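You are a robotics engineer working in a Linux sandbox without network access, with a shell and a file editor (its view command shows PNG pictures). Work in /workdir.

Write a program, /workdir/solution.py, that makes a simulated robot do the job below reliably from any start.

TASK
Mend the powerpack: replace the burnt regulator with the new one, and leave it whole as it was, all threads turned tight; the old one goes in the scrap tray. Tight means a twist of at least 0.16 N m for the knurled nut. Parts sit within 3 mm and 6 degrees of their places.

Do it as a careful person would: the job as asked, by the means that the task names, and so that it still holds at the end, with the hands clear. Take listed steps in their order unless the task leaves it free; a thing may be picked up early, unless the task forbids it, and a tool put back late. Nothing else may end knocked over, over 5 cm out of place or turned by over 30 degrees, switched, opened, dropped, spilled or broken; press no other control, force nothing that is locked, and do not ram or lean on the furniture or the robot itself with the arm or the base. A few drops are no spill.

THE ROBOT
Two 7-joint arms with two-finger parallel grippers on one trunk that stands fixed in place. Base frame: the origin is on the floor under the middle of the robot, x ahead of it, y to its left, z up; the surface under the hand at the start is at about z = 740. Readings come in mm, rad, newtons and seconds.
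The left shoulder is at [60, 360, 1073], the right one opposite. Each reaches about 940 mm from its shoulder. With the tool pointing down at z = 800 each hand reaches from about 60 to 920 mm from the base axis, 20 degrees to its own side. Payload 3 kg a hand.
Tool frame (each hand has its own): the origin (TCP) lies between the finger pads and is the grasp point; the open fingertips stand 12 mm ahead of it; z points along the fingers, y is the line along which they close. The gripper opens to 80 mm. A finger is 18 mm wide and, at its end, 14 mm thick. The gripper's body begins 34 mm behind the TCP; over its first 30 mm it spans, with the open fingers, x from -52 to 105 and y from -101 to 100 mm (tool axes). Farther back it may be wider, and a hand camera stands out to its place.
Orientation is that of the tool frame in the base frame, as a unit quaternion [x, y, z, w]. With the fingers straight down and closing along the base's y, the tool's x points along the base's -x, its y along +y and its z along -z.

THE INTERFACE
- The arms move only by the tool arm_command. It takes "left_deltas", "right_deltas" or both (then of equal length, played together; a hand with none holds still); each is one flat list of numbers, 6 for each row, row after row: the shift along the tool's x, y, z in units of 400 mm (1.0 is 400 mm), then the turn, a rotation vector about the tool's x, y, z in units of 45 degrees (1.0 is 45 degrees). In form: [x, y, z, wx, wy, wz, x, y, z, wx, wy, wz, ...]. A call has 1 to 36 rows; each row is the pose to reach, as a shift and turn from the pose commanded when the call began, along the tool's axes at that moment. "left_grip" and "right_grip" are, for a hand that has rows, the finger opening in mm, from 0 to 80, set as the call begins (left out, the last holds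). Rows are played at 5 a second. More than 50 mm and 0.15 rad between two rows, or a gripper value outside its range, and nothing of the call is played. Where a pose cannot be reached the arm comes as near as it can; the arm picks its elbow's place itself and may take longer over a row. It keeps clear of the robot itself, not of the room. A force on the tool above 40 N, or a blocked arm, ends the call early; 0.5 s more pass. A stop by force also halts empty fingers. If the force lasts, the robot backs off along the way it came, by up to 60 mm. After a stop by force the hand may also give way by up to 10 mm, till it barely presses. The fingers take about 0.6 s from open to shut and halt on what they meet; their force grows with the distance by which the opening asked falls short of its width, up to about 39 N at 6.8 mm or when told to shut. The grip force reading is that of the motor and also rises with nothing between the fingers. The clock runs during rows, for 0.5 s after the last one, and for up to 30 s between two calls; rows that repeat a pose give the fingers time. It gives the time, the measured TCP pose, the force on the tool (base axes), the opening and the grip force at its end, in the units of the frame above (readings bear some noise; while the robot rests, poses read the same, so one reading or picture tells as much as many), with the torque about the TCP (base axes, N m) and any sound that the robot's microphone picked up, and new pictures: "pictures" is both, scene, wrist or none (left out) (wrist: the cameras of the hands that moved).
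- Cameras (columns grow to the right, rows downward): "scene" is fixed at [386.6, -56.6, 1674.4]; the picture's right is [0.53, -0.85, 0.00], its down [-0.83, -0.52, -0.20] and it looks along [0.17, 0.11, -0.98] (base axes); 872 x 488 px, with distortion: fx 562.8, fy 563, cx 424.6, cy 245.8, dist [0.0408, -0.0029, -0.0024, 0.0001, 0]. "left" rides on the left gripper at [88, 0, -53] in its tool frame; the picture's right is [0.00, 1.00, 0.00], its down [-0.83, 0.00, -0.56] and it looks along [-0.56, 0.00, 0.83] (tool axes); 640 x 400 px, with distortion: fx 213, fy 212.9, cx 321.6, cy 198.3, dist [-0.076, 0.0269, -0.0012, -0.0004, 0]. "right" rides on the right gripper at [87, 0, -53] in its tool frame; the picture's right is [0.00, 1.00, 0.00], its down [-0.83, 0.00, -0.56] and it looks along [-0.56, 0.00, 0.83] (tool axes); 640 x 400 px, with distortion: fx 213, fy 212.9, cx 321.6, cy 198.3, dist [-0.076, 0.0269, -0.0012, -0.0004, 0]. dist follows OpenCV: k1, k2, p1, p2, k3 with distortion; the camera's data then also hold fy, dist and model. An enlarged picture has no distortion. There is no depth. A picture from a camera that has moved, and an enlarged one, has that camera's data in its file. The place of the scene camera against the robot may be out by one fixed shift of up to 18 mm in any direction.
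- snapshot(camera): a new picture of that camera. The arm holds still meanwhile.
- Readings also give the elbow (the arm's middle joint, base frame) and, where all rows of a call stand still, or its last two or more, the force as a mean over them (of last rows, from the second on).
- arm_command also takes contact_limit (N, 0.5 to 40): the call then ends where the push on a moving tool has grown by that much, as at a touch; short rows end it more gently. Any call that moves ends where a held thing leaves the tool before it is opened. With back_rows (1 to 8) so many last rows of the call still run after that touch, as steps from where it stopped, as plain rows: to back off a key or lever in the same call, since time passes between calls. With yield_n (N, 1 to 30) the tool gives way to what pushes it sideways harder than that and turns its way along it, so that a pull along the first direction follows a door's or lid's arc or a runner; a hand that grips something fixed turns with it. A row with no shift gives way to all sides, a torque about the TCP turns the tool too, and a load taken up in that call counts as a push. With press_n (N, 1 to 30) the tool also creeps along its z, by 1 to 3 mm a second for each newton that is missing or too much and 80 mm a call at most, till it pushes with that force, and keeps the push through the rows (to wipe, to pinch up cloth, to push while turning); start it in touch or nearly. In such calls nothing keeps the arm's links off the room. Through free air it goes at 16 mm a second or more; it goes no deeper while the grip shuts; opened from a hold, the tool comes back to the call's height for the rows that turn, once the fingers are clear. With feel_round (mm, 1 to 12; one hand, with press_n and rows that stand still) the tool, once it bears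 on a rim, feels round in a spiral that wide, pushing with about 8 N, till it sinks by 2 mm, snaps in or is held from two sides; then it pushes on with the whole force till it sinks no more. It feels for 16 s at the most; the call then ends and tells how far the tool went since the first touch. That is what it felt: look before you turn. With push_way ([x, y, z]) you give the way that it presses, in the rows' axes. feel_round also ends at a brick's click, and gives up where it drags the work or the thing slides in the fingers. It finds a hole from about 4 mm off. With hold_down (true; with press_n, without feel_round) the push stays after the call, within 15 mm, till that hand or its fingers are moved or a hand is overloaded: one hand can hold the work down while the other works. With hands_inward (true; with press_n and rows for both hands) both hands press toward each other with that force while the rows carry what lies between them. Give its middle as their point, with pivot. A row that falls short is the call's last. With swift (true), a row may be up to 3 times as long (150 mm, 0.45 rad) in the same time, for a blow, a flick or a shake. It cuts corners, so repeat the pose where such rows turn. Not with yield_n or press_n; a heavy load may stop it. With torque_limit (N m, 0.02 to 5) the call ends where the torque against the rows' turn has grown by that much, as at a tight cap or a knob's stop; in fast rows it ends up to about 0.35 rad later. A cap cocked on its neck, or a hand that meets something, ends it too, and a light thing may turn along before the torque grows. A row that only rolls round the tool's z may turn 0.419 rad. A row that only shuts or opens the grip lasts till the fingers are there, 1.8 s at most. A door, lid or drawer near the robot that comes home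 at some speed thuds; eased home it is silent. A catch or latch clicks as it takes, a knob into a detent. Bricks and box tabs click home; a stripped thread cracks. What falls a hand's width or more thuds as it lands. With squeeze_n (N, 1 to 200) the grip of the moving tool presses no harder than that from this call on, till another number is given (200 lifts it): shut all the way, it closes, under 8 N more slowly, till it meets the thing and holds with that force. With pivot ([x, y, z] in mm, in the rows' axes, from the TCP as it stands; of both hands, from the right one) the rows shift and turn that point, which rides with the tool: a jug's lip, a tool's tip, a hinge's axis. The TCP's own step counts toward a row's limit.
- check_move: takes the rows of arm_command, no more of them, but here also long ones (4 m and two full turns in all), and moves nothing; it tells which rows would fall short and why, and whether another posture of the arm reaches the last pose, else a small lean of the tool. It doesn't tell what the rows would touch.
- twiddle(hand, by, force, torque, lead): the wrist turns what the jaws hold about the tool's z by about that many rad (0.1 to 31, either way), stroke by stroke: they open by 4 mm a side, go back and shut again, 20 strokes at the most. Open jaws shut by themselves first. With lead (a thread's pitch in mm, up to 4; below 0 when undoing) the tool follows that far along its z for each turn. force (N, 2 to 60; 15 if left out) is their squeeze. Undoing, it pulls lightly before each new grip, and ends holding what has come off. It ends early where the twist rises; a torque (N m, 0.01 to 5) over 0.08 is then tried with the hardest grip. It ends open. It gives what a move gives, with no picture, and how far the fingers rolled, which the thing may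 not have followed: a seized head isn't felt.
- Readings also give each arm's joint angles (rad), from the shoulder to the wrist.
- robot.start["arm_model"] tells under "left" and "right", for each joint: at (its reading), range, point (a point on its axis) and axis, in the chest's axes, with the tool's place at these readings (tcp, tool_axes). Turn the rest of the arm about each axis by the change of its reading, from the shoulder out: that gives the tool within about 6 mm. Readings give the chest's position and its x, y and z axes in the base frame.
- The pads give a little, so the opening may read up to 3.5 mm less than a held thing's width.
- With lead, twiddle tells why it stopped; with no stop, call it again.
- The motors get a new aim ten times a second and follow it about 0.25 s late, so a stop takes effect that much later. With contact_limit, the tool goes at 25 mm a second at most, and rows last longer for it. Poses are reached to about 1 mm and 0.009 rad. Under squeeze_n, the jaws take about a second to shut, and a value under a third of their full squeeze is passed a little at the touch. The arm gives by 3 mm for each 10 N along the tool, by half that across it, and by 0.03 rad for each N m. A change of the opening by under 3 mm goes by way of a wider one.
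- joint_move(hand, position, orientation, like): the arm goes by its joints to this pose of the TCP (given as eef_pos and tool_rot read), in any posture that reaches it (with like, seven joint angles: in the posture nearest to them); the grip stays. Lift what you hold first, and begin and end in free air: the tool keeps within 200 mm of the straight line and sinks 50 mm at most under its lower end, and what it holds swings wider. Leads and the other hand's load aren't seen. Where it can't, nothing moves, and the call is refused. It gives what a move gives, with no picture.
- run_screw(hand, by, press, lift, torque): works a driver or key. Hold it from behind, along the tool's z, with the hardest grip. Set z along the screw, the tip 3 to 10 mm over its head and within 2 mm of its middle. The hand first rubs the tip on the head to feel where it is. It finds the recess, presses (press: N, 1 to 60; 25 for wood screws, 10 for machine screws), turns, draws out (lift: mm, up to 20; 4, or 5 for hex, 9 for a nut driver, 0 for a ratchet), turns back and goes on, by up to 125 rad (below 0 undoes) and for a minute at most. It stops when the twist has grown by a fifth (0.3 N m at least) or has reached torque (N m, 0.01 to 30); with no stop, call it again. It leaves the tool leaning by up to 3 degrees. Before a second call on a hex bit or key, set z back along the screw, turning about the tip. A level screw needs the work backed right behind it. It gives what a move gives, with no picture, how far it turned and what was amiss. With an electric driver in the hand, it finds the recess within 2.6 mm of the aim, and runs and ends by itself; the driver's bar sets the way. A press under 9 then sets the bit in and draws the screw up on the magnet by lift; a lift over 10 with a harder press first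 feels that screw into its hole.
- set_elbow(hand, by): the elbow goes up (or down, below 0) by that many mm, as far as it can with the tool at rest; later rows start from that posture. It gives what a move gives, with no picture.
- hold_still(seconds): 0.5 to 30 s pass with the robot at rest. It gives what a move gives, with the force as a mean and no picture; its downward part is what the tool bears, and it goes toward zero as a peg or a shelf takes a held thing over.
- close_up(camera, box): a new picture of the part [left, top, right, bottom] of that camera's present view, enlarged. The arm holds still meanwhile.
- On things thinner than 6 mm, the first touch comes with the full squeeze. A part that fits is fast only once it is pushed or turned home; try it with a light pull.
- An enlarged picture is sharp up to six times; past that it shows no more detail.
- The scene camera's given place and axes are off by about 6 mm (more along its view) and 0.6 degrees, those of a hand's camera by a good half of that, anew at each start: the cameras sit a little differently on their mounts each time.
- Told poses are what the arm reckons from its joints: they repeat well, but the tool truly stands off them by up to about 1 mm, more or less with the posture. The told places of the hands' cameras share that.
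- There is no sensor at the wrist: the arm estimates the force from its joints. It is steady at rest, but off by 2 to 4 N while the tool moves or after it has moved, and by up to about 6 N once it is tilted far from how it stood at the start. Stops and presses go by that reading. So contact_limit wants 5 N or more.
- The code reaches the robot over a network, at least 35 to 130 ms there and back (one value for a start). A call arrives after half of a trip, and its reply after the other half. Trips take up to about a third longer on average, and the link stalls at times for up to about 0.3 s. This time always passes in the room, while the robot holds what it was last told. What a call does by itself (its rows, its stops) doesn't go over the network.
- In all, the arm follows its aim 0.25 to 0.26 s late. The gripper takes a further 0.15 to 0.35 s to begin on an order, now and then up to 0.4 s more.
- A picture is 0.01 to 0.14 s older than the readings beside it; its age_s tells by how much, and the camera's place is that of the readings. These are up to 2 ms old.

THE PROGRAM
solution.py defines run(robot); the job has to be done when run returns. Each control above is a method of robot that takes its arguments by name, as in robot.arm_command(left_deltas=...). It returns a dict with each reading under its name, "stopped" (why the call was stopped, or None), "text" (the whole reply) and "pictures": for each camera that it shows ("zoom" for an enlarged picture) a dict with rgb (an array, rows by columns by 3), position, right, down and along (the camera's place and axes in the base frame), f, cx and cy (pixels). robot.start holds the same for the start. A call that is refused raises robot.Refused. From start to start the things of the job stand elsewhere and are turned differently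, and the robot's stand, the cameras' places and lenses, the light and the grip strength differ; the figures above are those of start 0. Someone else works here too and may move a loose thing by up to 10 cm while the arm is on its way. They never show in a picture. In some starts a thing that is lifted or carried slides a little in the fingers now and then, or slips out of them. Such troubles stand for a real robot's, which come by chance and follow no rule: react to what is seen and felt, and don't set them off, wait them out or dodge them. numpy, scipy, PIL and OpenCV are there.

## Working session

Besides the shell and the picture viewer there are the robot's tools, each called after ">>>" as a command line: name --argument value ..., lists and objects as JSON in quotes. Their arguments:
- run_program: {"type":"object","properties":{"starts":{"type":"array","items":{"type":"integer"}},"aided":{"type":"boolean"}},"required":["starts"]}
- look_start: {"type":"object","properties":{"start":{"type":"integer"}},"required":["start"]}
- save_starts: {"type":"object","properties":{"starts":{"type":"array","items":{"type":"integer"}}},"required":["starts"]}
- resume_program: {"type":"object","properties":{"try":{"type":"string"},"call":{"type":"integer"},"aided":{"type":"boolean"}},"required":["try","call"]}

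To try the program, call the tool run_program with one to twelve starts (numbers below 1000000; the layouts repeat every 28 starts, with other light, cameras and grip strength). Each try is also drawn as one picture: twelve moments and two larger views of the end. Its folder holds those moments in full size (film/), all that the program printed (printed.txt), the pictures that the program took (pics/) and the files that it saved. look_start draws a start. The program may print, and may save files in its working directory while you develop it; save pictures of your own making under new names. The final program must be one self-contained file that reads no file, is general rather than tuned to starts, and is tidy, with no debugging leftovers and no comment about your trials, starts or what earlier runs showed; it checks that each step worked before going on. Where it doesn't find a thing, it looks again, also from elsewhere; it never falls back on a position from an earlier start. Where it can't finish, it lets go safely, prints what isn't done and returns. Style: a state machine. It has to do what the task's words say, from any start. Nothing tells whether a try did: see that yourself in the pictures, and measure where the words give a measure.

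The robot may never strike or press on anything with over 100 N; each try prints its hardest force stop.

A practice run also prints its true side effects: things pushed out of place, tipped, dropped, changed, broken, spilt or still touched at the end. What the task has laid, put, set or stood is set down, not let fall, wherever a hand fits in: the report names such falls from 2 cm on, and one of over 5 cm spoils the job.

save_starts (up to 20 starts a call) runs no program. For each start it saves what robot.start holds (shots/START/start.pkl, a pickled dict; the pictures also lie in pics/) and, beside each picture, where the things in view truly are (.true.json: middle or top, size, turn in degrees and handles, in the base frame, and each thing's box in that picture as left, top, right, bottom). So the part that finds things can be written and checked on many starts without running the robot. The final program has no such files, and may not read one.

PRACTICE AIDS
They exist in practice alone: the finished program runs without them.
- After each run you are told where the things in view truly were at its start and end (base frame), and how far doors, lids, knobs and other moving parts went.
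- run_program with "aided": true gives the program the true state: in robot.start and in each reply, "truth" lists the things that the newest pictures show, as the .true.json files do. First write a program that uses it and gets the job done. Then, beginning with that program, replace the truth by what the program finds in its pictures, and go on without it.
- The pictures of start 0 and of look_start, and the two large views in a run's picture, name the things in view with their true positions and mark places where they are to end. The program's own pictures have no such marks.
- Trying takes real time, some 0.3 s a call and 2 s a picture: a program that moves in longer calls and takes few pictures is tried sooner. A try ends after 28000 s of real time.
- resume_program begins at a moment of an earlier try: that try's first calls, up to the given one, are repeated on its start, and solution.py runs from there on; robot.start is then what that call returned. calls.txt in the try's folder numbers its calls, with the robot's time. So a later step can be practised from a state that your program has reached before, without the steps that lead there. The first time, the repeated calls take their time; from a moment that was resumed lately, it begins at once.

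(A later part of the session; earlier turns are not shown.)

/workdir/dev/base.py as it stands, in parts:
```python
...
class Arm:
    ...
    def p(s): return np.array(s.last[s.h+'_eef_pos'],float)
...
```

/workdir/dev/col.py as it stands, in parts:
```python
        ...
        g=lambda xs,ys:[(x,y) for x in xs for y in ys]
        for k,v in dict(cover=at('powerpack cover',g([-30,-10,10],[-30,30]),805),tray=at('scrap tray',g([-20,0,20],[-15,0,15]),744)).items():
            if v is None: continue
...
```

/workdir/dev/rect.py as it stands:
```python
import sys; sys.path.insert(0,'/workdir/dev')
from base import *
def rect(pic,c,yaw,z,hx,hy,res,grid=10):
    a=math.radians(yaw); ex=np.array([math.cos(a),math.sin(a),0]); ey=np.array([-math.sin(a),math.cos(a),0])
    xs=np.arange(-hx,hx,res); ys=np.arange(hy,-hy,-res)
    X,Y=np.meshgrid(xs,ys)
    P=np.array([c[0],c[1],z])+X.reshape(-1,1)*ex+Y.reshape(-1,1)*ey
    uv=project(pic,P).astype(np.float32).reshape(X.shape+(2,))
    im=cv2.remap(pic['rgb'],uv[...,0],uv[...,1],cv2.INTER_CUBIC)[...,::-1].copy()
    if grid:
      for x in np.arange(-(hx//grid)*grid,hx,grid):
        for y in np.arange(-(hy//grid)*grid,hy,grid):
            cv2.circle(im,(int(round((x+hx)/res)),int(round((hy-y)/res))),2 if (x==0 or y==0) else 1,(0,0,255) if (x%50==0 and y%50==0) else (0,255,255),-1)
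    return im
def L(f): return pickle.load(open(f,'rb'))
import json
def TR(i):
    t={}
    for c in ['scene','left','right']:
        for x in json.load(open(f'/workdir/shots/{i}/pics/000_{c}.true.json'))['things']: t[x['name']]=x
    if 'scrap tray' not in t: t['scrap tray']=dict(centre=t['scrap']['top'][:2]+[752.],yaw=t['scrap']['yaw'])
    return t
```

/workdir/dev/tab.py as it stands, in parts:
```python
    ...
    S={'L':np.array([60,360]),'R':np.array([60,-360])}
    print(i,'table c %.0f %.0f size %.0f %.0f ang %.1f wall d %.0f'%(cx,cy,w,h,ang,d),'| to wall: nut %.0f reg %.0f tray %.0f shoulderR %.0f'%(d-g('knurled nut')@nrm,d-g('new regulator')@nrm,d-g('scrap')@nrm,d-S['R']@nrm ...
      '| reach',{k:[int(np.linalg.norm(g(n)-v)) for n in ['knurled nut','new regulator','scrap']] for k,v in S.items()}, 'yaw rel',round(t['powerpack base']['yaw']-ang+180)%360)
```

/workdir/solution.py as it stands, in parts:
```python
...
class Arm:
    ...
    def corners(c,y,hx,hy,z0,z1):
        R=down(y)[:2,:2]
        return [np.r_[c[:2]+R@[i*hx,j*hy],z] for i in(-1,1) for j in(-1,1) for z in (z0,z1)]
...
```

```bash
mkdir -p /workdir/dev/src; cd /workdir; cat > dev/src/10_geometry.py <<'E'
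"""Mend the powerpack: swap its burnt regulator for the new one.

A state machine undoes the nut, lays cover and heat sink aside, moves the burnt
regulator to the scrap tray, seats the new one and builds the pack up again.
Every thing is found with the cameras right before it is handled, and every
step is checked before the next one begins.

Lengths are in mm, angles in rad, and a pose is a 4 x 4 matrix.
"""
import math
from dataclasses import dataclass, field
from itertools import product

import cv2
import numpy as np
from scipy.spatial.transform import Rotation

DEG = math.pi / 180
UP = np.array([0.0, 0.0, 1.0])
TABLE_Z = 740.0


class Setback(Exception):
    """A step did not work; its state is entered anew."""


# ---------------------------------------------------------------- geometry

def make_pose(place=(0, 0, 0), turn=(0, 0, 0)):
    """The pose with this place and this rotation vector."""
    pose = np.eye(4)
    pose[:3, :3] = cv2.Rodrigues(np.array(turn, float))[0]
    pose[:3, 3] = place
    return pose


def flat_pose(x, y, z, yaw=0.0):
    return make_pose((x, y, z), (0, 0, yaw))


def tool_down(place, yaw):
    """A tool pose with the fingers straight down and its x along the heading yaw."""
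    return flat_pose(*place, yaw) @ np.diag([1.0, -1.0, -1.0, 1.0])


def inverse(pose):
    back = np.eye(4)
    back[:3, :3] = pose[:3, :3].T
    back[:3, 3] = -pose[:3, :3].T @ pose[:3, 3]
    return back


def carry(pose, points):
    """Points given in the pose's frame, in the frame that the pose is given in."""
    return np.asarray(points, float) @ pose[:3, :3].T + pose[:3, 3]


def shifted(pose, by):
    moved = pose.copy()
    moved[:3, 3] += by
    return moved


def at_height(pose, z):
    return shifted(pose, UP * (z - pose[2, 3]))


def spun(pose, angle):
    """The pose turned about the vertical through its own origin."""
    turned = flat_pose(0, 0, 0, angle) @ pose
    turned[:3, 3] = pose[:3, 3]
    return turned


def turn_of(pose):
    return Rotation.from_matrix(pose[:3, :3]).as_rotvec()


def offset(start, end):
    """Shift and rotation vector from one pose to another, in the first one's axes."""
    step = inverse(start) @ end
    return np.r_[step[:3, 3], turn_of(step)]


def yaw_of(pose):
    return math.atan2(pose[1, 0], pose[0, 0])


def tilt_of(pose):
    return math.acos(min(1.0, abs(pose[2, 2])))


def levelled(pose, z):
    return flat_pose(pose[0, 3], pose[1, 3], z, yaw_of(pose))


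def wrap(angle):
    return (angle + math.pi) % (2 * math.pi) - math.pi


def apart(one, other):
    """The level distance between two poses."""
    return float(np.linalg.norm(one[:2, 3] - other[:2, 3]))


def heading(angle):
    return np.array([math.cos(angle), math.sin(angle), 0.0])


def box_points(xs, ys, zs):
    return np.array(list(product(xs, ys, zs)), float)
E
cat > dev/src/20_edges.py <<'E'


# ---------------------------------------------------------------- edge models

# Weights on red, green and blue that tell the inside of an edge from its outside.
LIGHTER = np.array([1.0, 1.0, 1.0]) / 3
DARKER = -LIGHTER
REDDER = np.array([1.0, -1.0, 0.0])
BLUER = np.array([-0.5, -0.5, 1.0])
MORE_RED = np.array([1.0, 0.0, 0.0])
MORE_BLUE = np.array([0.0, 0.0, 1.0])

# When an edge shows: always, or as the wall below or above it faces the camera or not.
ALWAYS, FACING, AVERTED = 0, 1, -1


@dataclass
class Edges:
    """Points on a thing's edges, each with its direction, outward side and contrast."""
    at: np.ndarray
    along: np.ndarray
    out: np.ndarray
    tint: np.ndarray
    shows: np.ndarray

    def __add__(self, other):
        return Edges(*(np.concatenate(pair) for pair in zip(vars(self).values(),
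                                                            vars(other).values())))


def edges_at(at, out, tint, shows=ALWAYS, along=None):
    at = np.array(at, float)
    out = np.broadcast_to(np.array(out, float), at.shape)
    along = np.cross(UP, out) if along is None else np.broadcast_to(along, at.shape)
    return Edges(at, along, out, np.broadcast_to(tint, at.shape), np.full(len(at), shows))


def line(start, end, out, tint, count, shows=ALWAYS):
    way = np.subtract(end, start, dtype=float)
    return edges_at(np.linspace(start, end, count), out, tint, shows, way / np.linalg.norm(way))


def circle(x, y, z, radius, tint, count, shows=ALWAYS):
    out = np.array([heading(2 * math.pi * (k + 0.5) / count) for k in range(count)])
    return edges_at(out * radius + (x, y, z), out, tint, shows)


def rectangle(x, y, z, length, width, tint, counts, corner=1.0, shows=ALWAYS):
    """The four sides of a level rectangle, short of its corners."""
    a, b = length / 2, width / 2
    sides = []
    for side in (-1, 1):
        for along in np.linspace(corner - a, a - corner, counts[0] + 2)[1:-1]:
            sides.append(((x + along, y + side * b, z), (0, side, 0)))
        for across in np.linspace(corner - b, b - corner, counts[1] + 2)[1:-1]:
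            sides.append(((x + side * a, y + across, z), (side, 0, 0)))
    return edges_at([at for at, _ in sides], [out for _, out in sides], tint, shows)


def joined(edges):
    edges = list(edges)
    return sum(edges[1:], edges[0])
E
cat > dev/src/30_view.py <<'E'


# ---------------------------------------------------------------- pictures

def camera_pose(picture):
    """The camera's told pose, with the picture's right, down and depth as its axes."""
    pose = np.eye(4)
    axes = np.column_stack([picture["right"], picture["down"], picture["along"]])
    pose[:3, :3] = Rotation.from_matrix(axes).as_matrix()
    pose[:3, 3] = picture["position"]
    return pose


def lookup(image, pixels):
    """The image's values at any array of pixel places."""
    flat = pixels.reshape(-1, 2).astype(np.float32)
    grid = np.pad(flat, ((0, -len(flat) % 512), (0, 0))).reshape(-1, 512, 2)
    values = cv2.remap(image, grid, None, cv2.INTER_LINEAR, borderMode=cv2.BORDER_REPLICATE)
    values = values.reshape((-1,) + image.shape[2:])[:len(flat)]
    return values.reshape(pixels.shape[:-1] + image.shape[2:])


class Lens:
    """Maps points in a camera's axes to its pixels."""

    def __init__(self, picture):
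        self.focal = np.array([picture["f"], picture.get("fy", picture["f"])], float)
        self.centre = np.array([picture["cx"], picture["cy"]], float)
        self.dist = np.array(picture.get("dist", np.zeros(5)), float)
        self.size = np.array(picture["rgb"].shape[1::-1])

    def pixels(self, points):
        """Points behind the camera or far to its side land outside the picture."""
        depth = np.maximum(points[..., 2], 1e-3)
        x, y = np.clip(points[..., 0] / depth, -3, 3), np.clip(points[..., 1] / depth, -3, 3)
        k1, k2, p1, p2, k3 = self.dist
        r2 = x * x + y * y
        gain = 1 + r2 * (k1 + r2 * (k2 + r2 * k3))
        bent = np.stack([x * gain + 2 * p1 * x * y + p2 * (r2 + 2 * x * x),
                         y * gain + 2 * p2 * x * y + p1 * (r2 + 2 * y * y)], -1)
        return np.where(points[..., 2:] > 5, bent * self.focal + self.centre, -1e3)


@dataclass
class Fit:
    """A pose that was matched to a picture."""
    pose: np.ndarray
    matched: int
    share: float


class View:
    """One picture with its camera's pose, and a mask of what the hand leaves in sight."""

    def __init__(self, picture, pose):
        self.lens = Lens(picture)
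        self.pose = pose
        self.rgb = cv2.GaussianBlur(picture["rgb"].astype(np.float32), (0, 0), 0.7)
        self.open = np.zeros(self.rgb.shape[:2], np.uint8)
        self.open[2:-2, 2:-2] = 1

    def pixels(self, points):
        return self.lens.pixels(carry(inverse(self.pose), points))

    def in_sight(self, pixels):
        column, row = np.moveaxis(np.clip(pixels, 0, self.lens.size - 1).round().astype(int), -1, 0)
        return self.open[row, column] > 0

    def hide(self, points):
        """Mask the outline of a convex body."""
        outline = cv2.convexHull(self.pixels(points).round().astype(np.int32))
        cv2.fillConvexPoly(self.open, outline, 0)

    def find_edges(self, edges, pose, reach):
        """Seek each edge within reach (mm) of where the pose puts it.

        Gives the edges that should show, the picture's normal to each, its
        pixels per mm, the pixel where it was found, and whether it was.
        """
        at = carry(pose, edges.at)
        out, along = edges.out @ pose[:3, :3].T, edges.along @ pose[:3, :3].T
        towards = self.pose[:3, 3] - at
        distance = np.linalg.norm(towards, axis=1)
        facing = np.sum(out * towards, 1) / distance
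        pixel = self.pixels(at)
        tangent = self.pixels(at + 0.2 * along) - pixel
        tangent /= np.linalg.norm(tangent, axis=1, keepdims=True) + 1e-9
        normal = tangent[:, ::-1] * (1, -1)
        scale = np.sum((self.pixels(at + 0.2 * out) - pixel) * normal, 1) / 0.2
        normal *= np.sign(scale)[:, None]
        shown = np.flatnonzero(self.in_sight(pixel) & (np.abs(scale) > 0.05)
                               & ((edges.shows == ALWAYS) | (edges.shows * facing > 0.05)))
        pixel, tangent, normal = pixel[shown], tangent[shown], normal[shown]
        scale = np.abs(scale[shown])
        if not len(shown):
            return shown, normal, scale, pixel, np.zeros(0, bool)
        limit = np.maximum(reach * scale, 1.5)
        count = int(2 * limit.max()) + 4
        steps = np.arange(-count, count + 1) * 0.5
        probe = pixel[:, None] + steps[None, :, None] * normal[:, None]
        colours = sum(lookup(self.rgb, probe + side * tangent[:, None]) for side in (-1.2, 0, 1.2)) / 3
        profile = np.einsum("nsc,nc->ns", colours, edges.tint[shown])
        drop = (profile[:, :-4] - profile[:, 4:]) / (colours.mean((1, 2))[:, None] + 30)
        steps = steps[2:-2]
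        middle = drop[:, 1:-1]
        peak = (middle >= drop[:, :-2]) & (middle > drop[:, 2:]) & (np.abs(steps[1:-1]) <= limit[:, None])
        nearness = 1 - 0.5 * (steps[1:-1] / limit[:, None]) ** 2
        best = np.argmax(np.where(peak, middle * nearness, -1), 1) + 1
        rows = np.arange(len(shown))
        before, top, after = (drop[rows, best + k] for k in (-1, 0, 1))
        fraction = np.clip(0.5 * (before - after) / np.minimum(before - 2 * top + after, -1e-6), -1, 1)
        found = pixel + (steps[best] + 0.5 * fraction)[:, None] * normal
        return shown, normal, scale, found, peak[rows, best - 1] & (top > 0.025)

    def fit(self, edges, start, slack, reaches=(2.5, 2.0, 1.5, 1.0, 0.7, 0.5), prior=None):
        """Match edges to the picture; slack is how far each of the six freedoms may stray."""
        pose, prior = start, start if prior is None else prior
        nudges = np.array([0.05] * 3 + [0.001] * 3)
        nudged = [make_pose(step[:3], step[3:]) for step in np.diag(nudges)]
        matched, share = 0, 0.0
        for reach in reaches:
            shown, normal, scale, found, good = self.find_edges(edges, pose, reach)
            if good.sum() < 8:
                return Fit(pose, 0, 0.0)
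            at, normal, scale, found = edges.at[shown[good]], normal[good], scale[good], found[good]
            here = self.pixels(carry(pose, at))
            miss = np.sum((found - here) * normal, 1)
            slope = np.column_stack([np.sum((self.pixels(carry(pose @ nudge, at)) - here) * normal, 1)
                                     for nudge in nudged]) / nudges
            noise = np.maximum(0.3 * reach * scale, 0.5)
            pull = 1 / np.square(slack)
            step = np.zeros(6)
            for _ in range(4):
                weight = 1 / noise ** 2 / (1 + ((miss - slope @ step) / noise) ** 2) ** 2
                step = np.linalg.solve(slope.T @ (slope * weight[:, None]) + np.diag(pull),
                                       slope.T @ (miss * weight) + pull * offset(pose, prior))
            pose = pose @ make_pose(step[:3], step[3:])
            matched = int(np.sum(np.abs(miss - slope @ step) < np.maximum(0.25 * scale, 0.7)))
            share = matched / len(shown)
        return Fit(pose, matched, share)
E
cat > dev/build.py <<'E'
import glob,sys
src=''.join(open(f).read() for f in sorted(glob.glob('/workdir/dev/src/*.py')))
open('/workdir/dev/sol.py','w').write(src)
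if len(sys.argv)>1:
    open('/workdir/solution.py','w').write(src+''.join(open('/workdir/dev/'+a+'.py').read() for a in sys.argv[1:] if a!='clean'))
E
python3 dev/build.py
cat > dev/m1.py <<'E'
import sys; sys.path.insert(0,'/workdir/dev')
from rect import *
from sol import *
# rectify fingers in tool frame: plane x=8.75 (side face) and plane z=-7 (back face)
ims=[]
for s in (2,12,17):
  row=[]
  for f in ('fl0','fl40'):
    d=L(f'runs/016_start{s}/{f}.pkl'); T=np.eye(4); T[:3,:3]=d['R']; T[:3,3]=d['p']
    v=View(d['pic'],inverse(T)@camera_pose(d['pic']))
    g=d['gap']/2
    Y,Z=np.meshgrid(np.arange(-5,20,.06)+g,np.arange(16,-10,-.06)); a=lookup(v.rgb,v.pixels(np.dstack([Y*0+8.75,Y,Z])))
    Y,X=np.meshgrid(np.arange(-5,20,.06)+g,np.arange(13,-13,-.06)); b=lookup(v.rgb,v.pixels(np.dstack([X,Y,Y*0-7])))
    for im,z0 in((a,16),(b,13)):
        im=(255*(im/255)**.6).astype(np.uint8)[...,::-1].copy()
        for y in range(-5,20,5):
            for z in range(-15,20,5): cv2.circle(im,(int((y+5)/.06),int((z0-z)/.06)),3 if y==0 and z==0 else 1,(0,255,255),-1)
        row.append(im)
  ims.append(np.hstack(row))
cv2.imwrite('view/m.png',np.vstack(ims))
E
python3 dev/m1.py
```

```text
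(no output)
```

View /workdir/view/m.png

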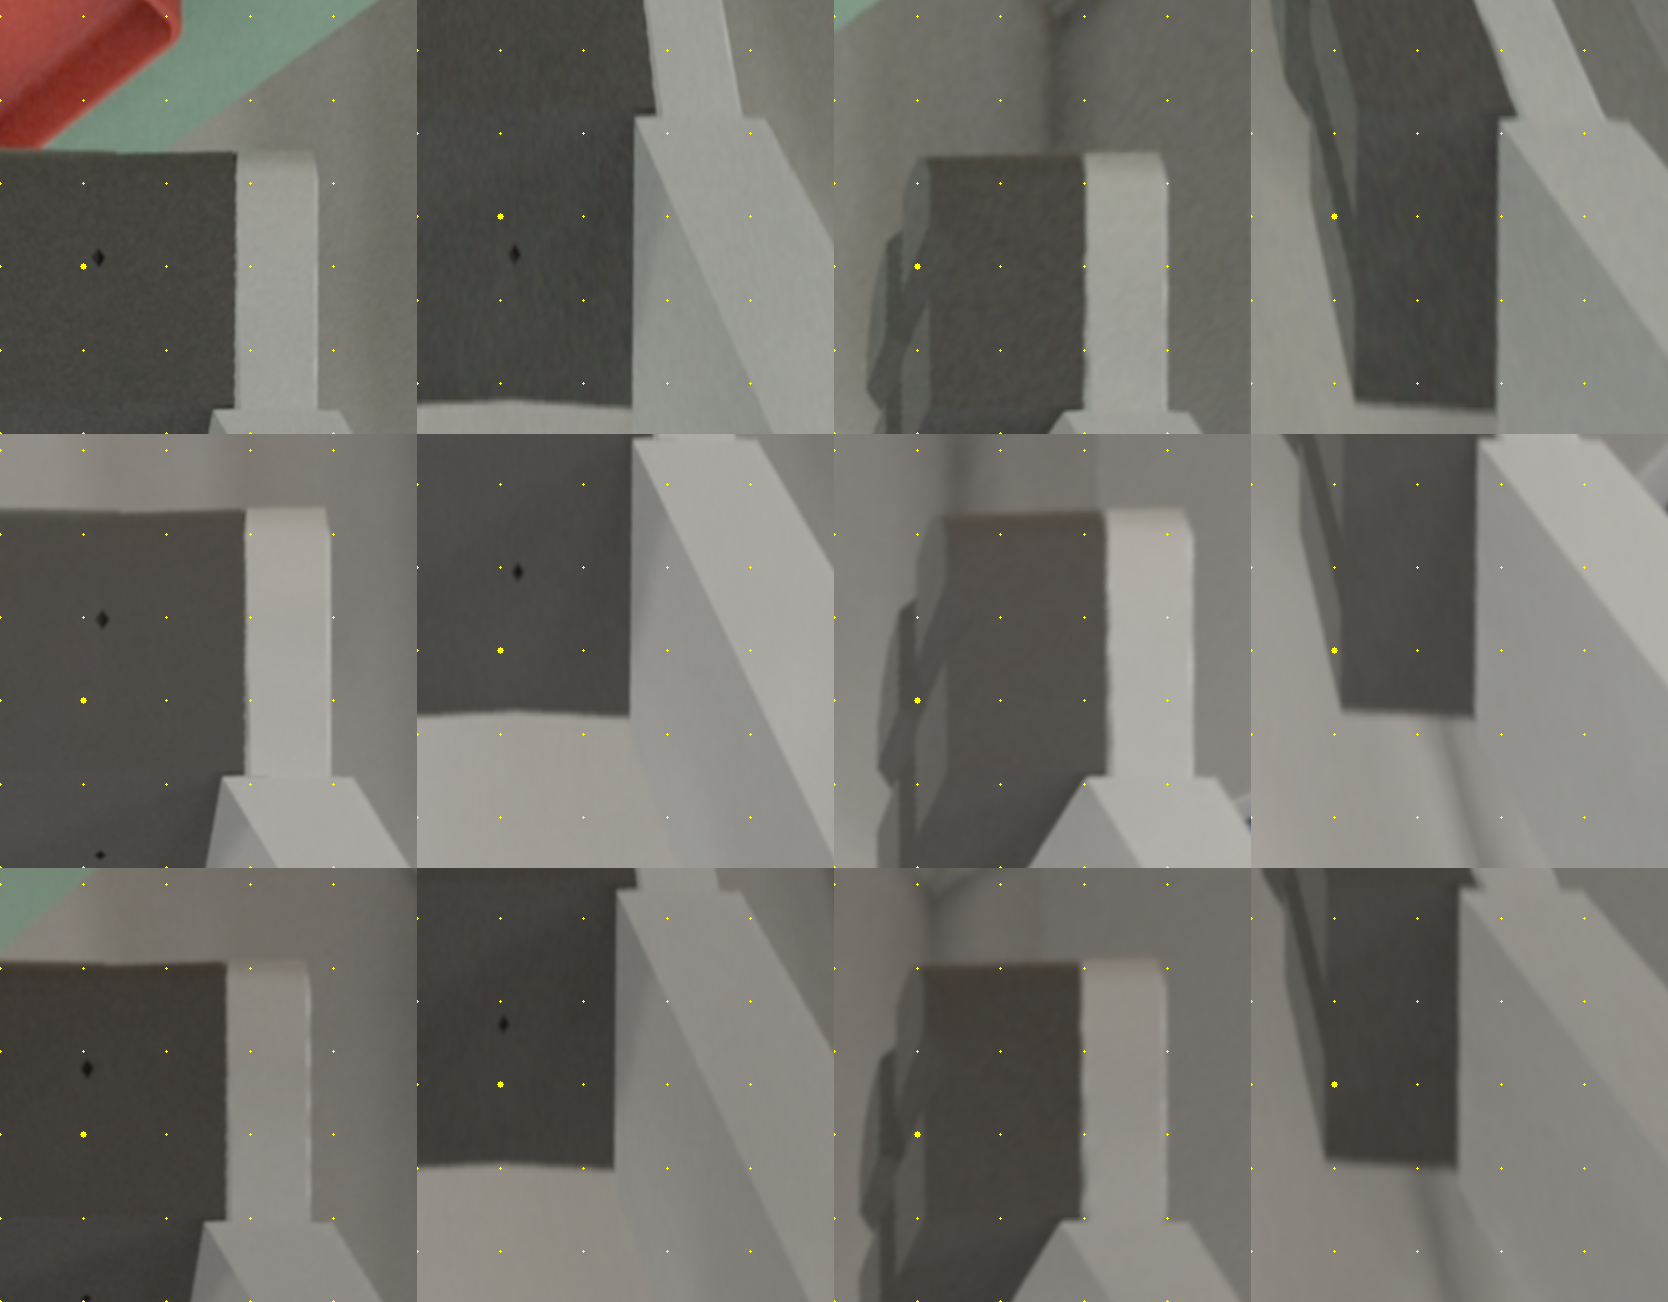

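```bash
cd /workdir; cat > dev/m1.py <<'E'
import sys; sys.path.insert(0,'/workdir/dev')
from rect import *
def R_(f,c,yaw,z,hx,hy,res):
    d=L(f); im=rect(d['pic'],c,yaw,z,hx,hy,res,10); cv2.putText(im,f[5:]+' z%g'%z,(4,16),0,0.5,(0,255,255),1); return im
c=(685,39); y=-174
a=R_('runs/016_start17/c2.pkl',c,y,818,95,50,0.2)
b=R_('runs/016_start17/c1.pkl',c,y,805,95,50,0.2)
c=(603,-107); y=71
e=R_('runs/016_start17/n4.pkl',c,y,756,38,20,0.08)
f=R_('runs/016_start17/n5.pkl',c,y,756,38,20,0.08)
cv2.imwrite('view/m.png',np.vstack([np.hstack([a,b]),np.hstack([e,f])]))
E
python3 dev/m1.py
```

```text
(no output)
```

View /workdir/view/m.png

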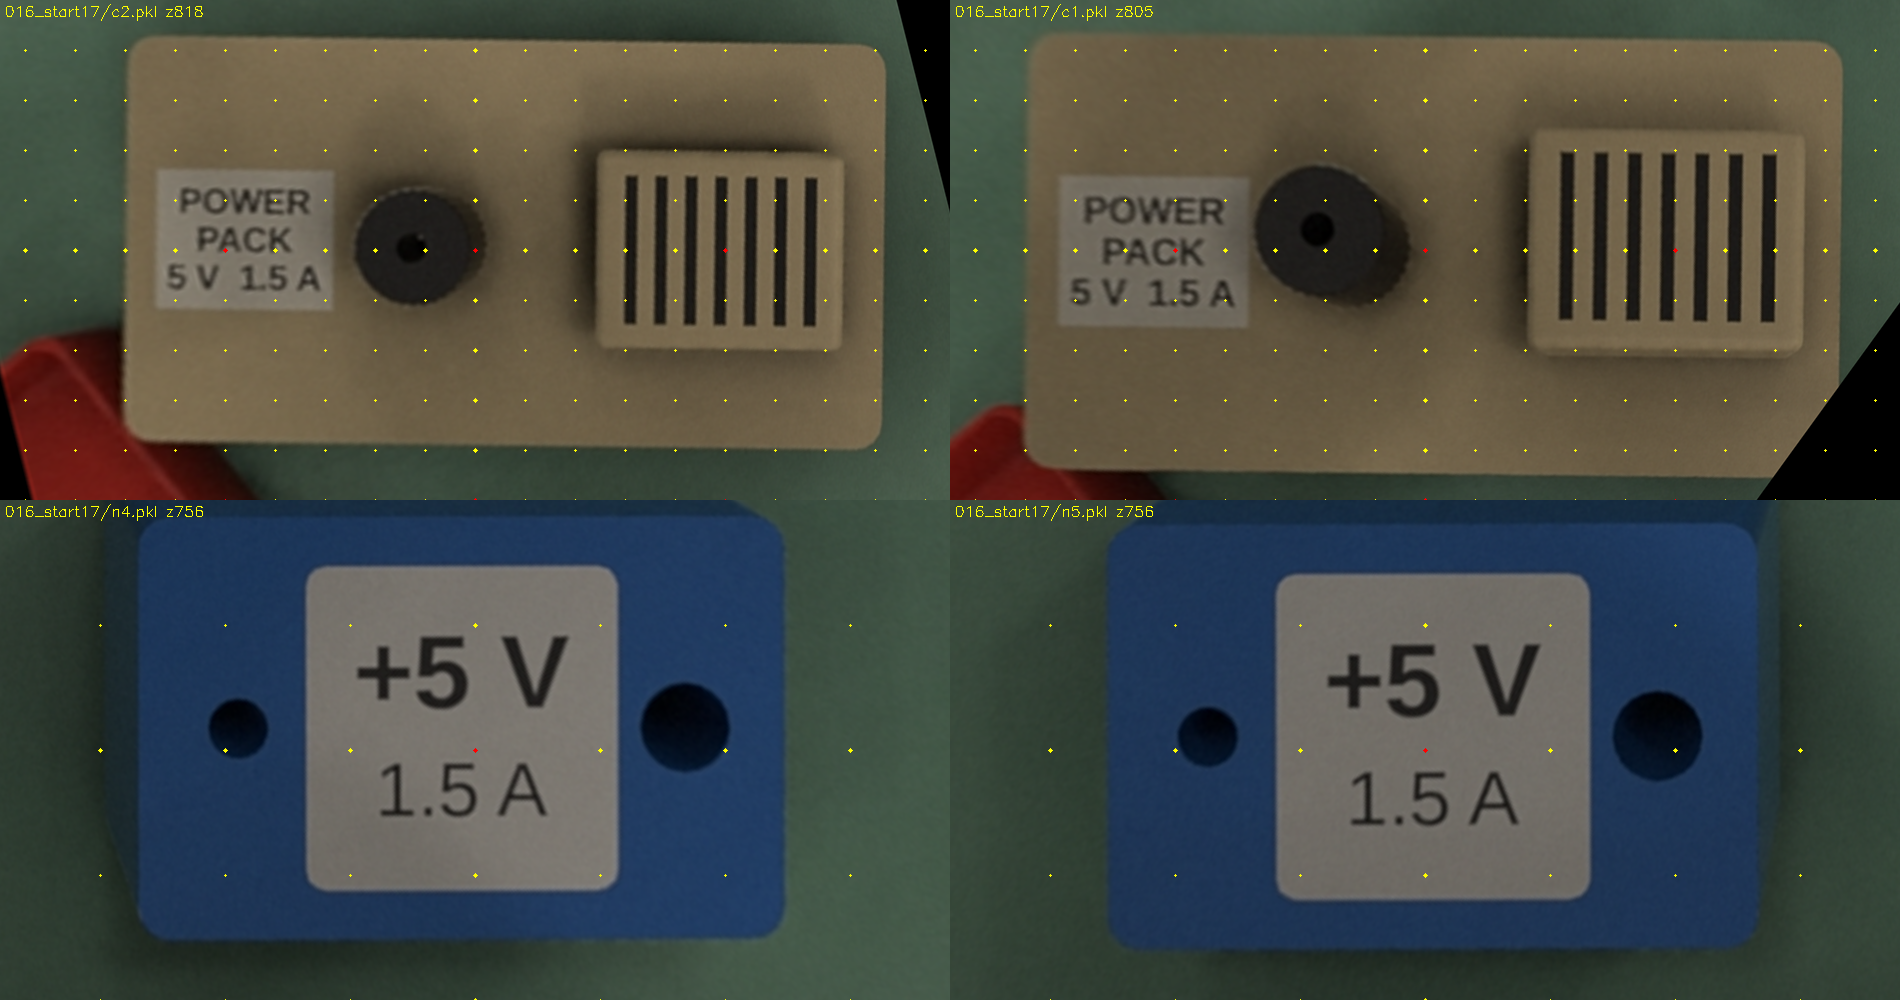

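```bash
cd /workdir; cat > dev/ba.py <<'E'
import sys; sys.path.insert(0,'/workdir/dev')
from rect import L,TR
from sol import *
import glob,pickle
np.set_printoptions(suppress=True,linewidth=200,precision=2)
MOUNT=np.eye(4); MOUNT[:3,:3]=Rotation.from_matrix(np.array([[0,-0.8269,-0.5624],[1,0,0],[0,-0.5624,0.8269]])).as_matrix(); MOUNT[:3,3]=[86.65,0,-52.8]
def P6(v): return make_pose(v[:3],v[3:])
def fingers(p,gap):
    E=[]
    for s in (-1,1):
        g=gap/2
        E.append(line((p['fx'],s*(g+2),p['tipz']-p['tips']),(p['fx'],s*(g+7.5),p['tipz']),(0,0,1),DARKER,5))
        E.append(line((p['fx'],s*(g+p['fy']),7),(p['fx2'],s*(g+p['fy2']),-4),(0,s,0),DARKER,8))
        E.append(line((6,s*(g+p['sy']),p['sz']),(-7,s*(g+p['sy2']),p['sz2']),(0,s,0),DARKER,7))
        E.append(line((-8.75,s*(g+1.5),p['bz']-p['bs']),(-8.75,s*(g+6.2),p['bz']),(-1,0,0),DARKER,5))
    return joined(E)
def cover(p,gap=None):
    E=[rectangle(p['sx']+p['sp']*k,0,p['sh'],p['sw'],p['sl'],DARKER,(1,5),0.4) for k in range(-3,4)]
    E.append(rectangle(p['lx'],0,p['lh'],p['ll'],p['lw'],MORE_BLUE,(8,6)))
    E.append(rectangle(0,0,p['oh'],p['ol'],p['ow'],MORE_RED,(12,8),8,AVERTED))
    return joined(E)
def reg(p,gap=None):
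    return joined([rectangle(0,0,p['rlh'],p['rll'],p['rlw'],MORE_RED,(8,8),2),circle(p['rh'],0,16,p['rb'],-MORE_BLUE,12),circle(-p['rh'],0,16,p['rs'],-MORE_BLUE,10),
      rectangle(0,0,16,p['rl'],p['rw'],BLUER,(8,5),3,AVERTED)])
def nut(p,gap=None):
    return joined([circle(0,0,15,p['nr'],DARKER,36,AVERTED),circle(0,0,15,p['nh'],DARKER,12),circle(0,0,p['nz'],p['nr2'],DARKER,36,FACING)])
class BA:
    def __init__(s,par,free): s.par=dict(par); s.free=list(free); s.blocks={}; s.obs=[]
    def block(s,key,pose,sig): 
        if key not in s.blocks: s.blocks[key]=dict(base=pose,x=np.zeros(6),sig=np.array(sig,float))
    def pose(s,key,dx=0): b=s.blocks[key]; return b['base']@P6(b['x']+dx)
    def add(s,name,pic,tool,mount,model,obj,gap=None,jit=None):
        v=View(pic,np.eye(4)); s.obs.append(dict(name=name,v=v,tool=tool,mount=mount,model=model,obj=obj,gap=gap,jit=jit))
    def rel(s,o,key=None,dx=0):
        g=lambda k:s.pose(k,dx if k==key else 0)
        T=inverse(g(o['mount']))
        if o['obj'] is None: return T
        if o['jit']: T=T@inverse(g(o['jit']))
        return T@inverse(o['tool'])@g(o['obj'])
    def step(s,reach,verbose=False,fix=False):
        keys=list(s.blocks); idx={k:len(s.free)+6*i for i,k in enumerate(keys)}; n=len(s.free)+6*len(keys)
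        H=np.zeros((n,n)); b=np.zeros(n); stats={}
        for o in s.obs:
            E=o['model'](s.par,o['gap']); T=s.rel(o); v=o['v']
            shown,normal,scale,found,good=v.find_edges(E,T,reach)
            k=shown[good]; normal,scale,found=normal[good],scale[good],found[good]
            if len(k)<5: continue
            here=v.pixels(carry(T,E.at[k])); miss=np.sum((found-here)*normal,1); cols=[];J=[]
            for i,f in enumerate(s.free):
                if fix: continue
                q=dict(s.par); q[f]+=0.01; at=o['model'](q,o['gap']).at
                if np.abs(at-E.at).max()>0: cols.append(i); J.append(np.sum((v.pixels(carry(T,at[k]))-here)*normal,1)/0.01)
            for key in (o['mount'],o['obj'],o['jit']):
                if key is None: continue
                for j in range(6):
                    h=0.01 if j<3 else 1e-4; dx=np.zeros(6); dx[j]=h
                    cols.append(idx[key]+j); J.append(np.sum((v.pixels(carry(s.rel(o,key,dx),E.at[k]))-here)*normal,1)/h)
            J=np.array(J).T; noise=np.maximum(0.3*reach*scale,0.5); w=1/noise**2/(1+(miss/noise)**2)**2
            H[np.ix_(cols,cols)]+=J.T@(J*w[:,None]); b[cols]+=J.T@(miss*w)
            stats.setdefault(o['model'].__name__,[]).append((np.mean(np.abs(miss)<0.7)*len(k)/len(shown),np.median(np.abs(miss))))
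            o['res']=(E,k,miss/scale,found,shown)
        for i in range(len(s.free)): H[i,i]+=1.0
        for k in keys:
            B=s.blocks[k]; r=idx[k]+np.arange(6); H[r,r]+=1/B['sig']**2; b[r]-=B['x']/B['sig']**2
        d=np.linalg.solve(H,b)
        for i,f in enumerate(s.free): s.par[f]+=d[i]
        for k in keys: s.blocks[k]['x']+=d[idx[k]:idx[k]+6]
        if verbose: print(reach,{k:np.mean(v,0).round(2).tolist() for k,v in stats.items()})
    def draw(s,o):
        im=np.clip(255*(o['v'].rgb/255)**0.7,0,255).astype(np.uint8)[...,::-1].copy()
        if 'res' not in o: return cv2.resize(im,(640,400))
        E,k,miss,found,shown=o['res']; px=o['v'].pixels(carry(s.rel(o),E.at))
        for i in shown: cv2.circle(im,tuple(int(round(a)) for a in px[i]),1,(0,0,255),-1)
        for i,m in zip(k,miss):
            if abs(m)<0.25: cv2.circle(im,tuple(int(round(a)) for a in px[i]),1,(0,255,0),-1)
        cv2.putText(im,o['name'],(4,16),0,0.5,(0,255,255),1)
        return cv2.resize(im,(640,400))
def sheet(ims,cols=3,out='/workdir/view/m.png',sc=1):
    ims=[cv2.resize(i,(int(640*sc),int(400*sc)),interpolation=cv2.INTER_AREA) for i in ims]
    while len(ims)%cols: ims.append(np.zeros_like(ims[0]))
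    cv2.imwrite(out,np.vstack([np.hstack(ims[i:i+cols]) for i in range(0,len(ims),cols)]))
def toolpose(d,mode='cam'):
    if mode=='cam': return camera_pose(d['pic'])@inverse(MOUNT)
    T=np.eye(4); T[:3,:3]=d['R']; T[:3,3]=d['p']; return T
PAR=dict(fx=8.75,fx2=8.75,tipz=9.8,tips=0.15,fy=8.6,fy2=8.6,sy=7.2,sy2=7.2,sz=-6,sz2=-6,bz=-6.2,bs=0.1,
 sx=46.,sp=6.,sh=66.,sw=2.4,sl=30.,lx=-55.,lh=53.,ll=38.,lw=30.,oh=52.5,ol=164.,ow=88.,
 rlh=16.,rll=25.,rlw=26.,rh=18.,rb=3.6,rs=2.4,rl=52.,rw=34.,nr=11.8,nh=3.2,nz=3.,nr2=11.8)
def build(mode='cam',jit=(0.3,)*3+(0.001,)*3,par=PAR,starts=(2,6,12,17,23,11,19,26)):
    B=BA(par,[k for k in par if k not in('fx',)])
    for s in starts:
        t=TR(s); c=t['powerpack cover']; n=t['new regulator']
        B.block(('cover',s),flat_pose(*c['centre'][:2],752,c['yaw']*DEG),[1,1,.02,1e-4,1e-4,.02])
        B.block(('reg',s),flat_pose(*n['centre'][:2],740,n['yaw']*DEG),[1,1,.02,1e-4,1e-4,.02])
        for h in 'lr':
            # start value of the mount from the shut fingers
            d=L(f'/workdir/runs/016_start{s}/f{h}40.pkl'); v=View(d['pic'],MOUNT); best=None
            for dx,dy,dz in product((-3,0,3),(-2,2),(-3,0,3)):
                f=v.fit(fingers(par,d['gap']),make_pose((dx,dy,dz)),[3,3,3,.001,.001,.001],prior=np.eye(4))
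                if best is None or f.matched>best.matched: best=f
            B.block(('m',s,h),MOUNT,[2,2,2,.004,.004,.004]); B.blocks['m',s,h]['x']=offset(MOUNT,inverse(best.pose)@MOUNT)
            for g in (80,40,0):
                d=L(f'/workdir/runs/016_start{s}/f{h}{g}.pkl'); B.add(f'{s}f{h}{g}',d['pic'],None,('m',s,h),fingers,None,d['gap'])
        for f in sorted(glob.glob(f'/workdir/runs/016_start{s}/[cn][0-9].pkl')):
            d=L(f); key=('j',s,f[-6:-4]); B.block(key,np.eye(4),jit); isc=f[-6]=='c'
            B.add(f'{s}{f[-6:-4]}',d['pic'],toolpose(d,mode),('m',s,'l'),cover if isc else reg,('cover' if isc else 'reg',s),jit=key)
    return B
if __name__=='__main__':
    B=build()
    for r in (2.5,2,2,1.5): B.step(r,True,fix=True)
    for r in (2,1.5,1.5,1,1,.7,.5,.5,.5,.5): B.step(r,True)
    print({k:round(v,2) for k,v in B.par.items()})
    for k,b in B.blocks.items():
        if k[0]!='j' or k[1] in(2,6): print(k,b['x']*[1,1,1,1e3,1e3,1e3])
    J=np.array([b['x']*[1,1,1,1e3,1e3,1e3] for k,b in B.blocks.items() if k[0]=='j']); print('jit',J.mean(0),J.std(0))
    M=np.array([b['x']*[1,1,1,1e3,1e3,1e3] for k,b in B.blocks.items() if k[0]=='m']); print('mount',M.mean(0),M.std(0))
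    pickle.dump((B.par,{k:B.pose(k) for k in B.blocks}),open('/workdir/dev/ba1.pkl','wb'))
    sheet([B.draw(o) for o in B.obs[:12]])
E
time python3 dev/ba.py
```

```text
2.5 {'fingers': [0.29, 3.75], 'cover': [0.14, 2.46], 'reg': [0.08, 5.8]}
2 {'fingers': [0.3, 2.37], 'cover': [0.32, 1.27], 'reg': [0.26, 2.4]}
2 {'fingers': [0.32, 1.99], 'cover': [0.44, 0.95], 'reg': [0.45, 1.78]}
1.5 {'fingers': [0.32, 1.36], 'cover': [0.48, 0.61], 'reg': [0.54, 1.25]}
2 {'fingers': [0.32, 1.87], 'cover': [0.5, 0.64], 'reg': [0.6, 1.4]}
1.5 {'fingers': [0.35, 1.16], 'cover': [0.56, 0.45], 'reg': [0.65, 1.01]}
1.5 {'fingers': [0.38, 1.06], 'cover': [0.62, 0.39], 'reg': [0.66, 0.94]}
1 {'fingers': [0.4, 0.99], 'cover': [0.67, 0.27], 'reg': [0.68, 0.6]}
1 {'fingers': [0.42, 0.95], 'cover': [0.69, 0.21], 'reg': [0.69, 0.6]}
0.7 {'fingers': [0.44, 0.88], 'cover': [0.7, 0.18], 'reg': [0.71, 0.27]}
0.5 {'fingers': [0.45, 0.52], 'cover': [0.7, 0.16], 'reg': [0.79, 0.2]}
0.5 {'fingers': [0.46, 0.45], 'cover': [0.71, 0.16], 'reg': [0.8, 0.18]}
0.5 {'fingers': [0.46, 0.42], 'cover': [0.71, 0.16], 'reg': [0.73, 0.23]}
0.5 {'fingers': [0.46, 0.41], 'cover': [0.71, 0.16], 'reg': [0.82, 0.15]}
{'fx': 8.75, 'fx2': np.float64(11.23), 'tipz': np.float64(10.11), 'tips': np.float64(0.15), 'fy': np.float64(9.45), 'fy2': np.float64(7.89), 'sy': np.float64(6.73), 'sy2': np.float64(6.72), 'sz': np.float64(-6.88), 'sz2': np.float64(-6.87), 'bz': np.float64(-5.85), 'bs': np.float64(-0.1), 'sx': np.float64(47.41), 'sp': np.float64(6.02), 'sh': np.float64(65.56), 'sw': np.float64(2.44), 'sl': np.float64(29.9), 'lx': np.float64(-55.88), 'lh': np.float64(52.34), 'll': np.float64(38.77), 'lw': np.float64(30.19), 'oh': np.float64(52.34), 'ol': np.float64(163.85), 'ow': np.float64(87.74), 'rlh': np.float64(15.98), 'rll':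 np.float64(25.11), 'rlw': np.float64(26.11), 'rh': np.float64(17.99), 'rb': np.float64(3.56), 'rs': np.float64(2.37), 'rl': np.float64(52.04), 'rw': np.float64(34.04), 'nr': np.float64(11.8), 'nh': np.float64(3.2), 'nz': np.float64(3.0), 'nr2': np.float64(11.8)}
('cover', 2) [-0.27 -0.02 -0.   -0.    0.01 -1.61]
('reg', 2) [-0.27 -0.24 -0.   -0.   -0.    3.61]
('m', 2, 'l') [-1.05 -2.09  2.03 -2.16  0.31 -5.23]
('m', 2, 'r') [-1.57 -1.18  1.44  0.05  2.71 -3.5 ]
('j', 2, 'c0') [ 0.13 -0.64  0.09  0.35 -0.03  1.54]
('j', 2, 'c1') [-0.29  0.17 -0.04  0.58 -0.17 -0.79]
('j', 2, 'c2') [-0.1  -0.16 -0.51  0.3   0.13 -0.8 ]
('j', 2, 'c3') [-0.12 -0.11 -0.24 -0.34  0.11 -0.17]
('j', 2, 'n4') [-0.03 -0.13 -0.21  0.09 -0.19  0.05]
('j', 2, 'n5') [ 0.11 -0.   -0.08  0.05 -0.02 -0.05]
('cover', 6) [-0.78 -1.26  0.    0.   -0.01 -8.53]
('reg', 6) [0. 0. 0. 0. 0. 0.]
('m', 6, 'l') [ 1.9  -0.1  -3.36  9.25 -0.69 -0.61]
('m', 6, 'r') [ 0.38 -1.35 -2.96  0.09 -0.74  8.63]
('j', 6, 'c0') [ 0.01  0.01  0.22 -0.27  0.26  0.08]
('j', 6, 'c1') [-0.31  0.61 -0.18 -0.34 -0.26  0.07]
('j', 6, 'c2') [ 1.07 -0.86  0.66  0.77  1.42 -0.23]
('j', 6, 'c3') [-0.72  0.04 -0.68  0.03 -0.91 -0.  ]
('cover', 12) [ 0.12 -0.74 -0.   -0.01  0.01 -6.07]
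('reg', 12) [-0.95  0.35 -0.    0.    0.01  8.91]
('m', 12, 'l') [-1.41  1.25  1.78 -2.9   5.28 -2.62]
('m', 12, 'r') [ 1.06 -1.16 -3.31 -0.36  2.75  0.92]
('cover', 17) [ -2.52  -1.24   0.     0.    -0.01 -14.08]
('reg', 17) [ 1.82 -0.52  0.   -0.    0.   -0.14]
('m', 17, 'l') [ 2.42  0.71 -0.61  0.5   0.21  2.07]
('m', 17, 'r') [ 3.42 -2.06 -0.98  0.44  0.33 -5.05]
('cover', 23) [ 0.84  0.7  -0.01  0.    0.    3.55]
('reg', 23) [0. 0. 0. 0. 0. 0.]
('m', 23, 'l') [-2.95  2.47 -4.1   7.15  1.54 -2.04]
('m', 23, 'r') [-0.73  0.32  0.82  0.61  1.87 -1.65]
('cover', 11) [-1.59 -0.85 -0.    0.01 -0.01 -0.37]
('reg', 11) [ 2.06  0.15  0.   -0.    0.   -4.01]
('m', 11, 'l') [-1.3   2.2   0.68  1.5   3.98  7.71]
('m', 11, 'r') [ 0.07  2.05 -5.76 -0.31  0.6   1.35]
('cover', 19) [-1.96 -1.71  0.01  0.01 -0.01  5.69]
('reg', 19) [0. 0. 0. 0. 0. 0.]
('m', 19, 'l') [-1.71 -0.05  0.88  8.36  1.34  0.61]
('m', 19, 'r') [ 2.4  -0.65  2.59  1.04 -1.85 -2.07]
('cover', 26) [ 0.44  0.81  0.01  0.01  0.   -4.04]
('reg', 26) [-0.47 -0.99  0.   -0.    0.    3.41]
('m', 26, 'l') [2.56 0.04 1.43 1.99 1.08 1.07]
('m', 26, 'r') [ 0.04  0.91 -7.34 -1.68  4.48  4.12]
jit [ 0.01 -0.03 -0.01  0.02  0.04 -0.01] [0.43 0.34 0.42 0.31 0.53 0.33]
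mount [ 0.22  0.08 -1.05  1.47  1.45  0.23] [1.83 1.41 2.94 3.5  1.92 3.89]
real	0m18.119s
user	0m17.815s
sys	0m0.354s
```

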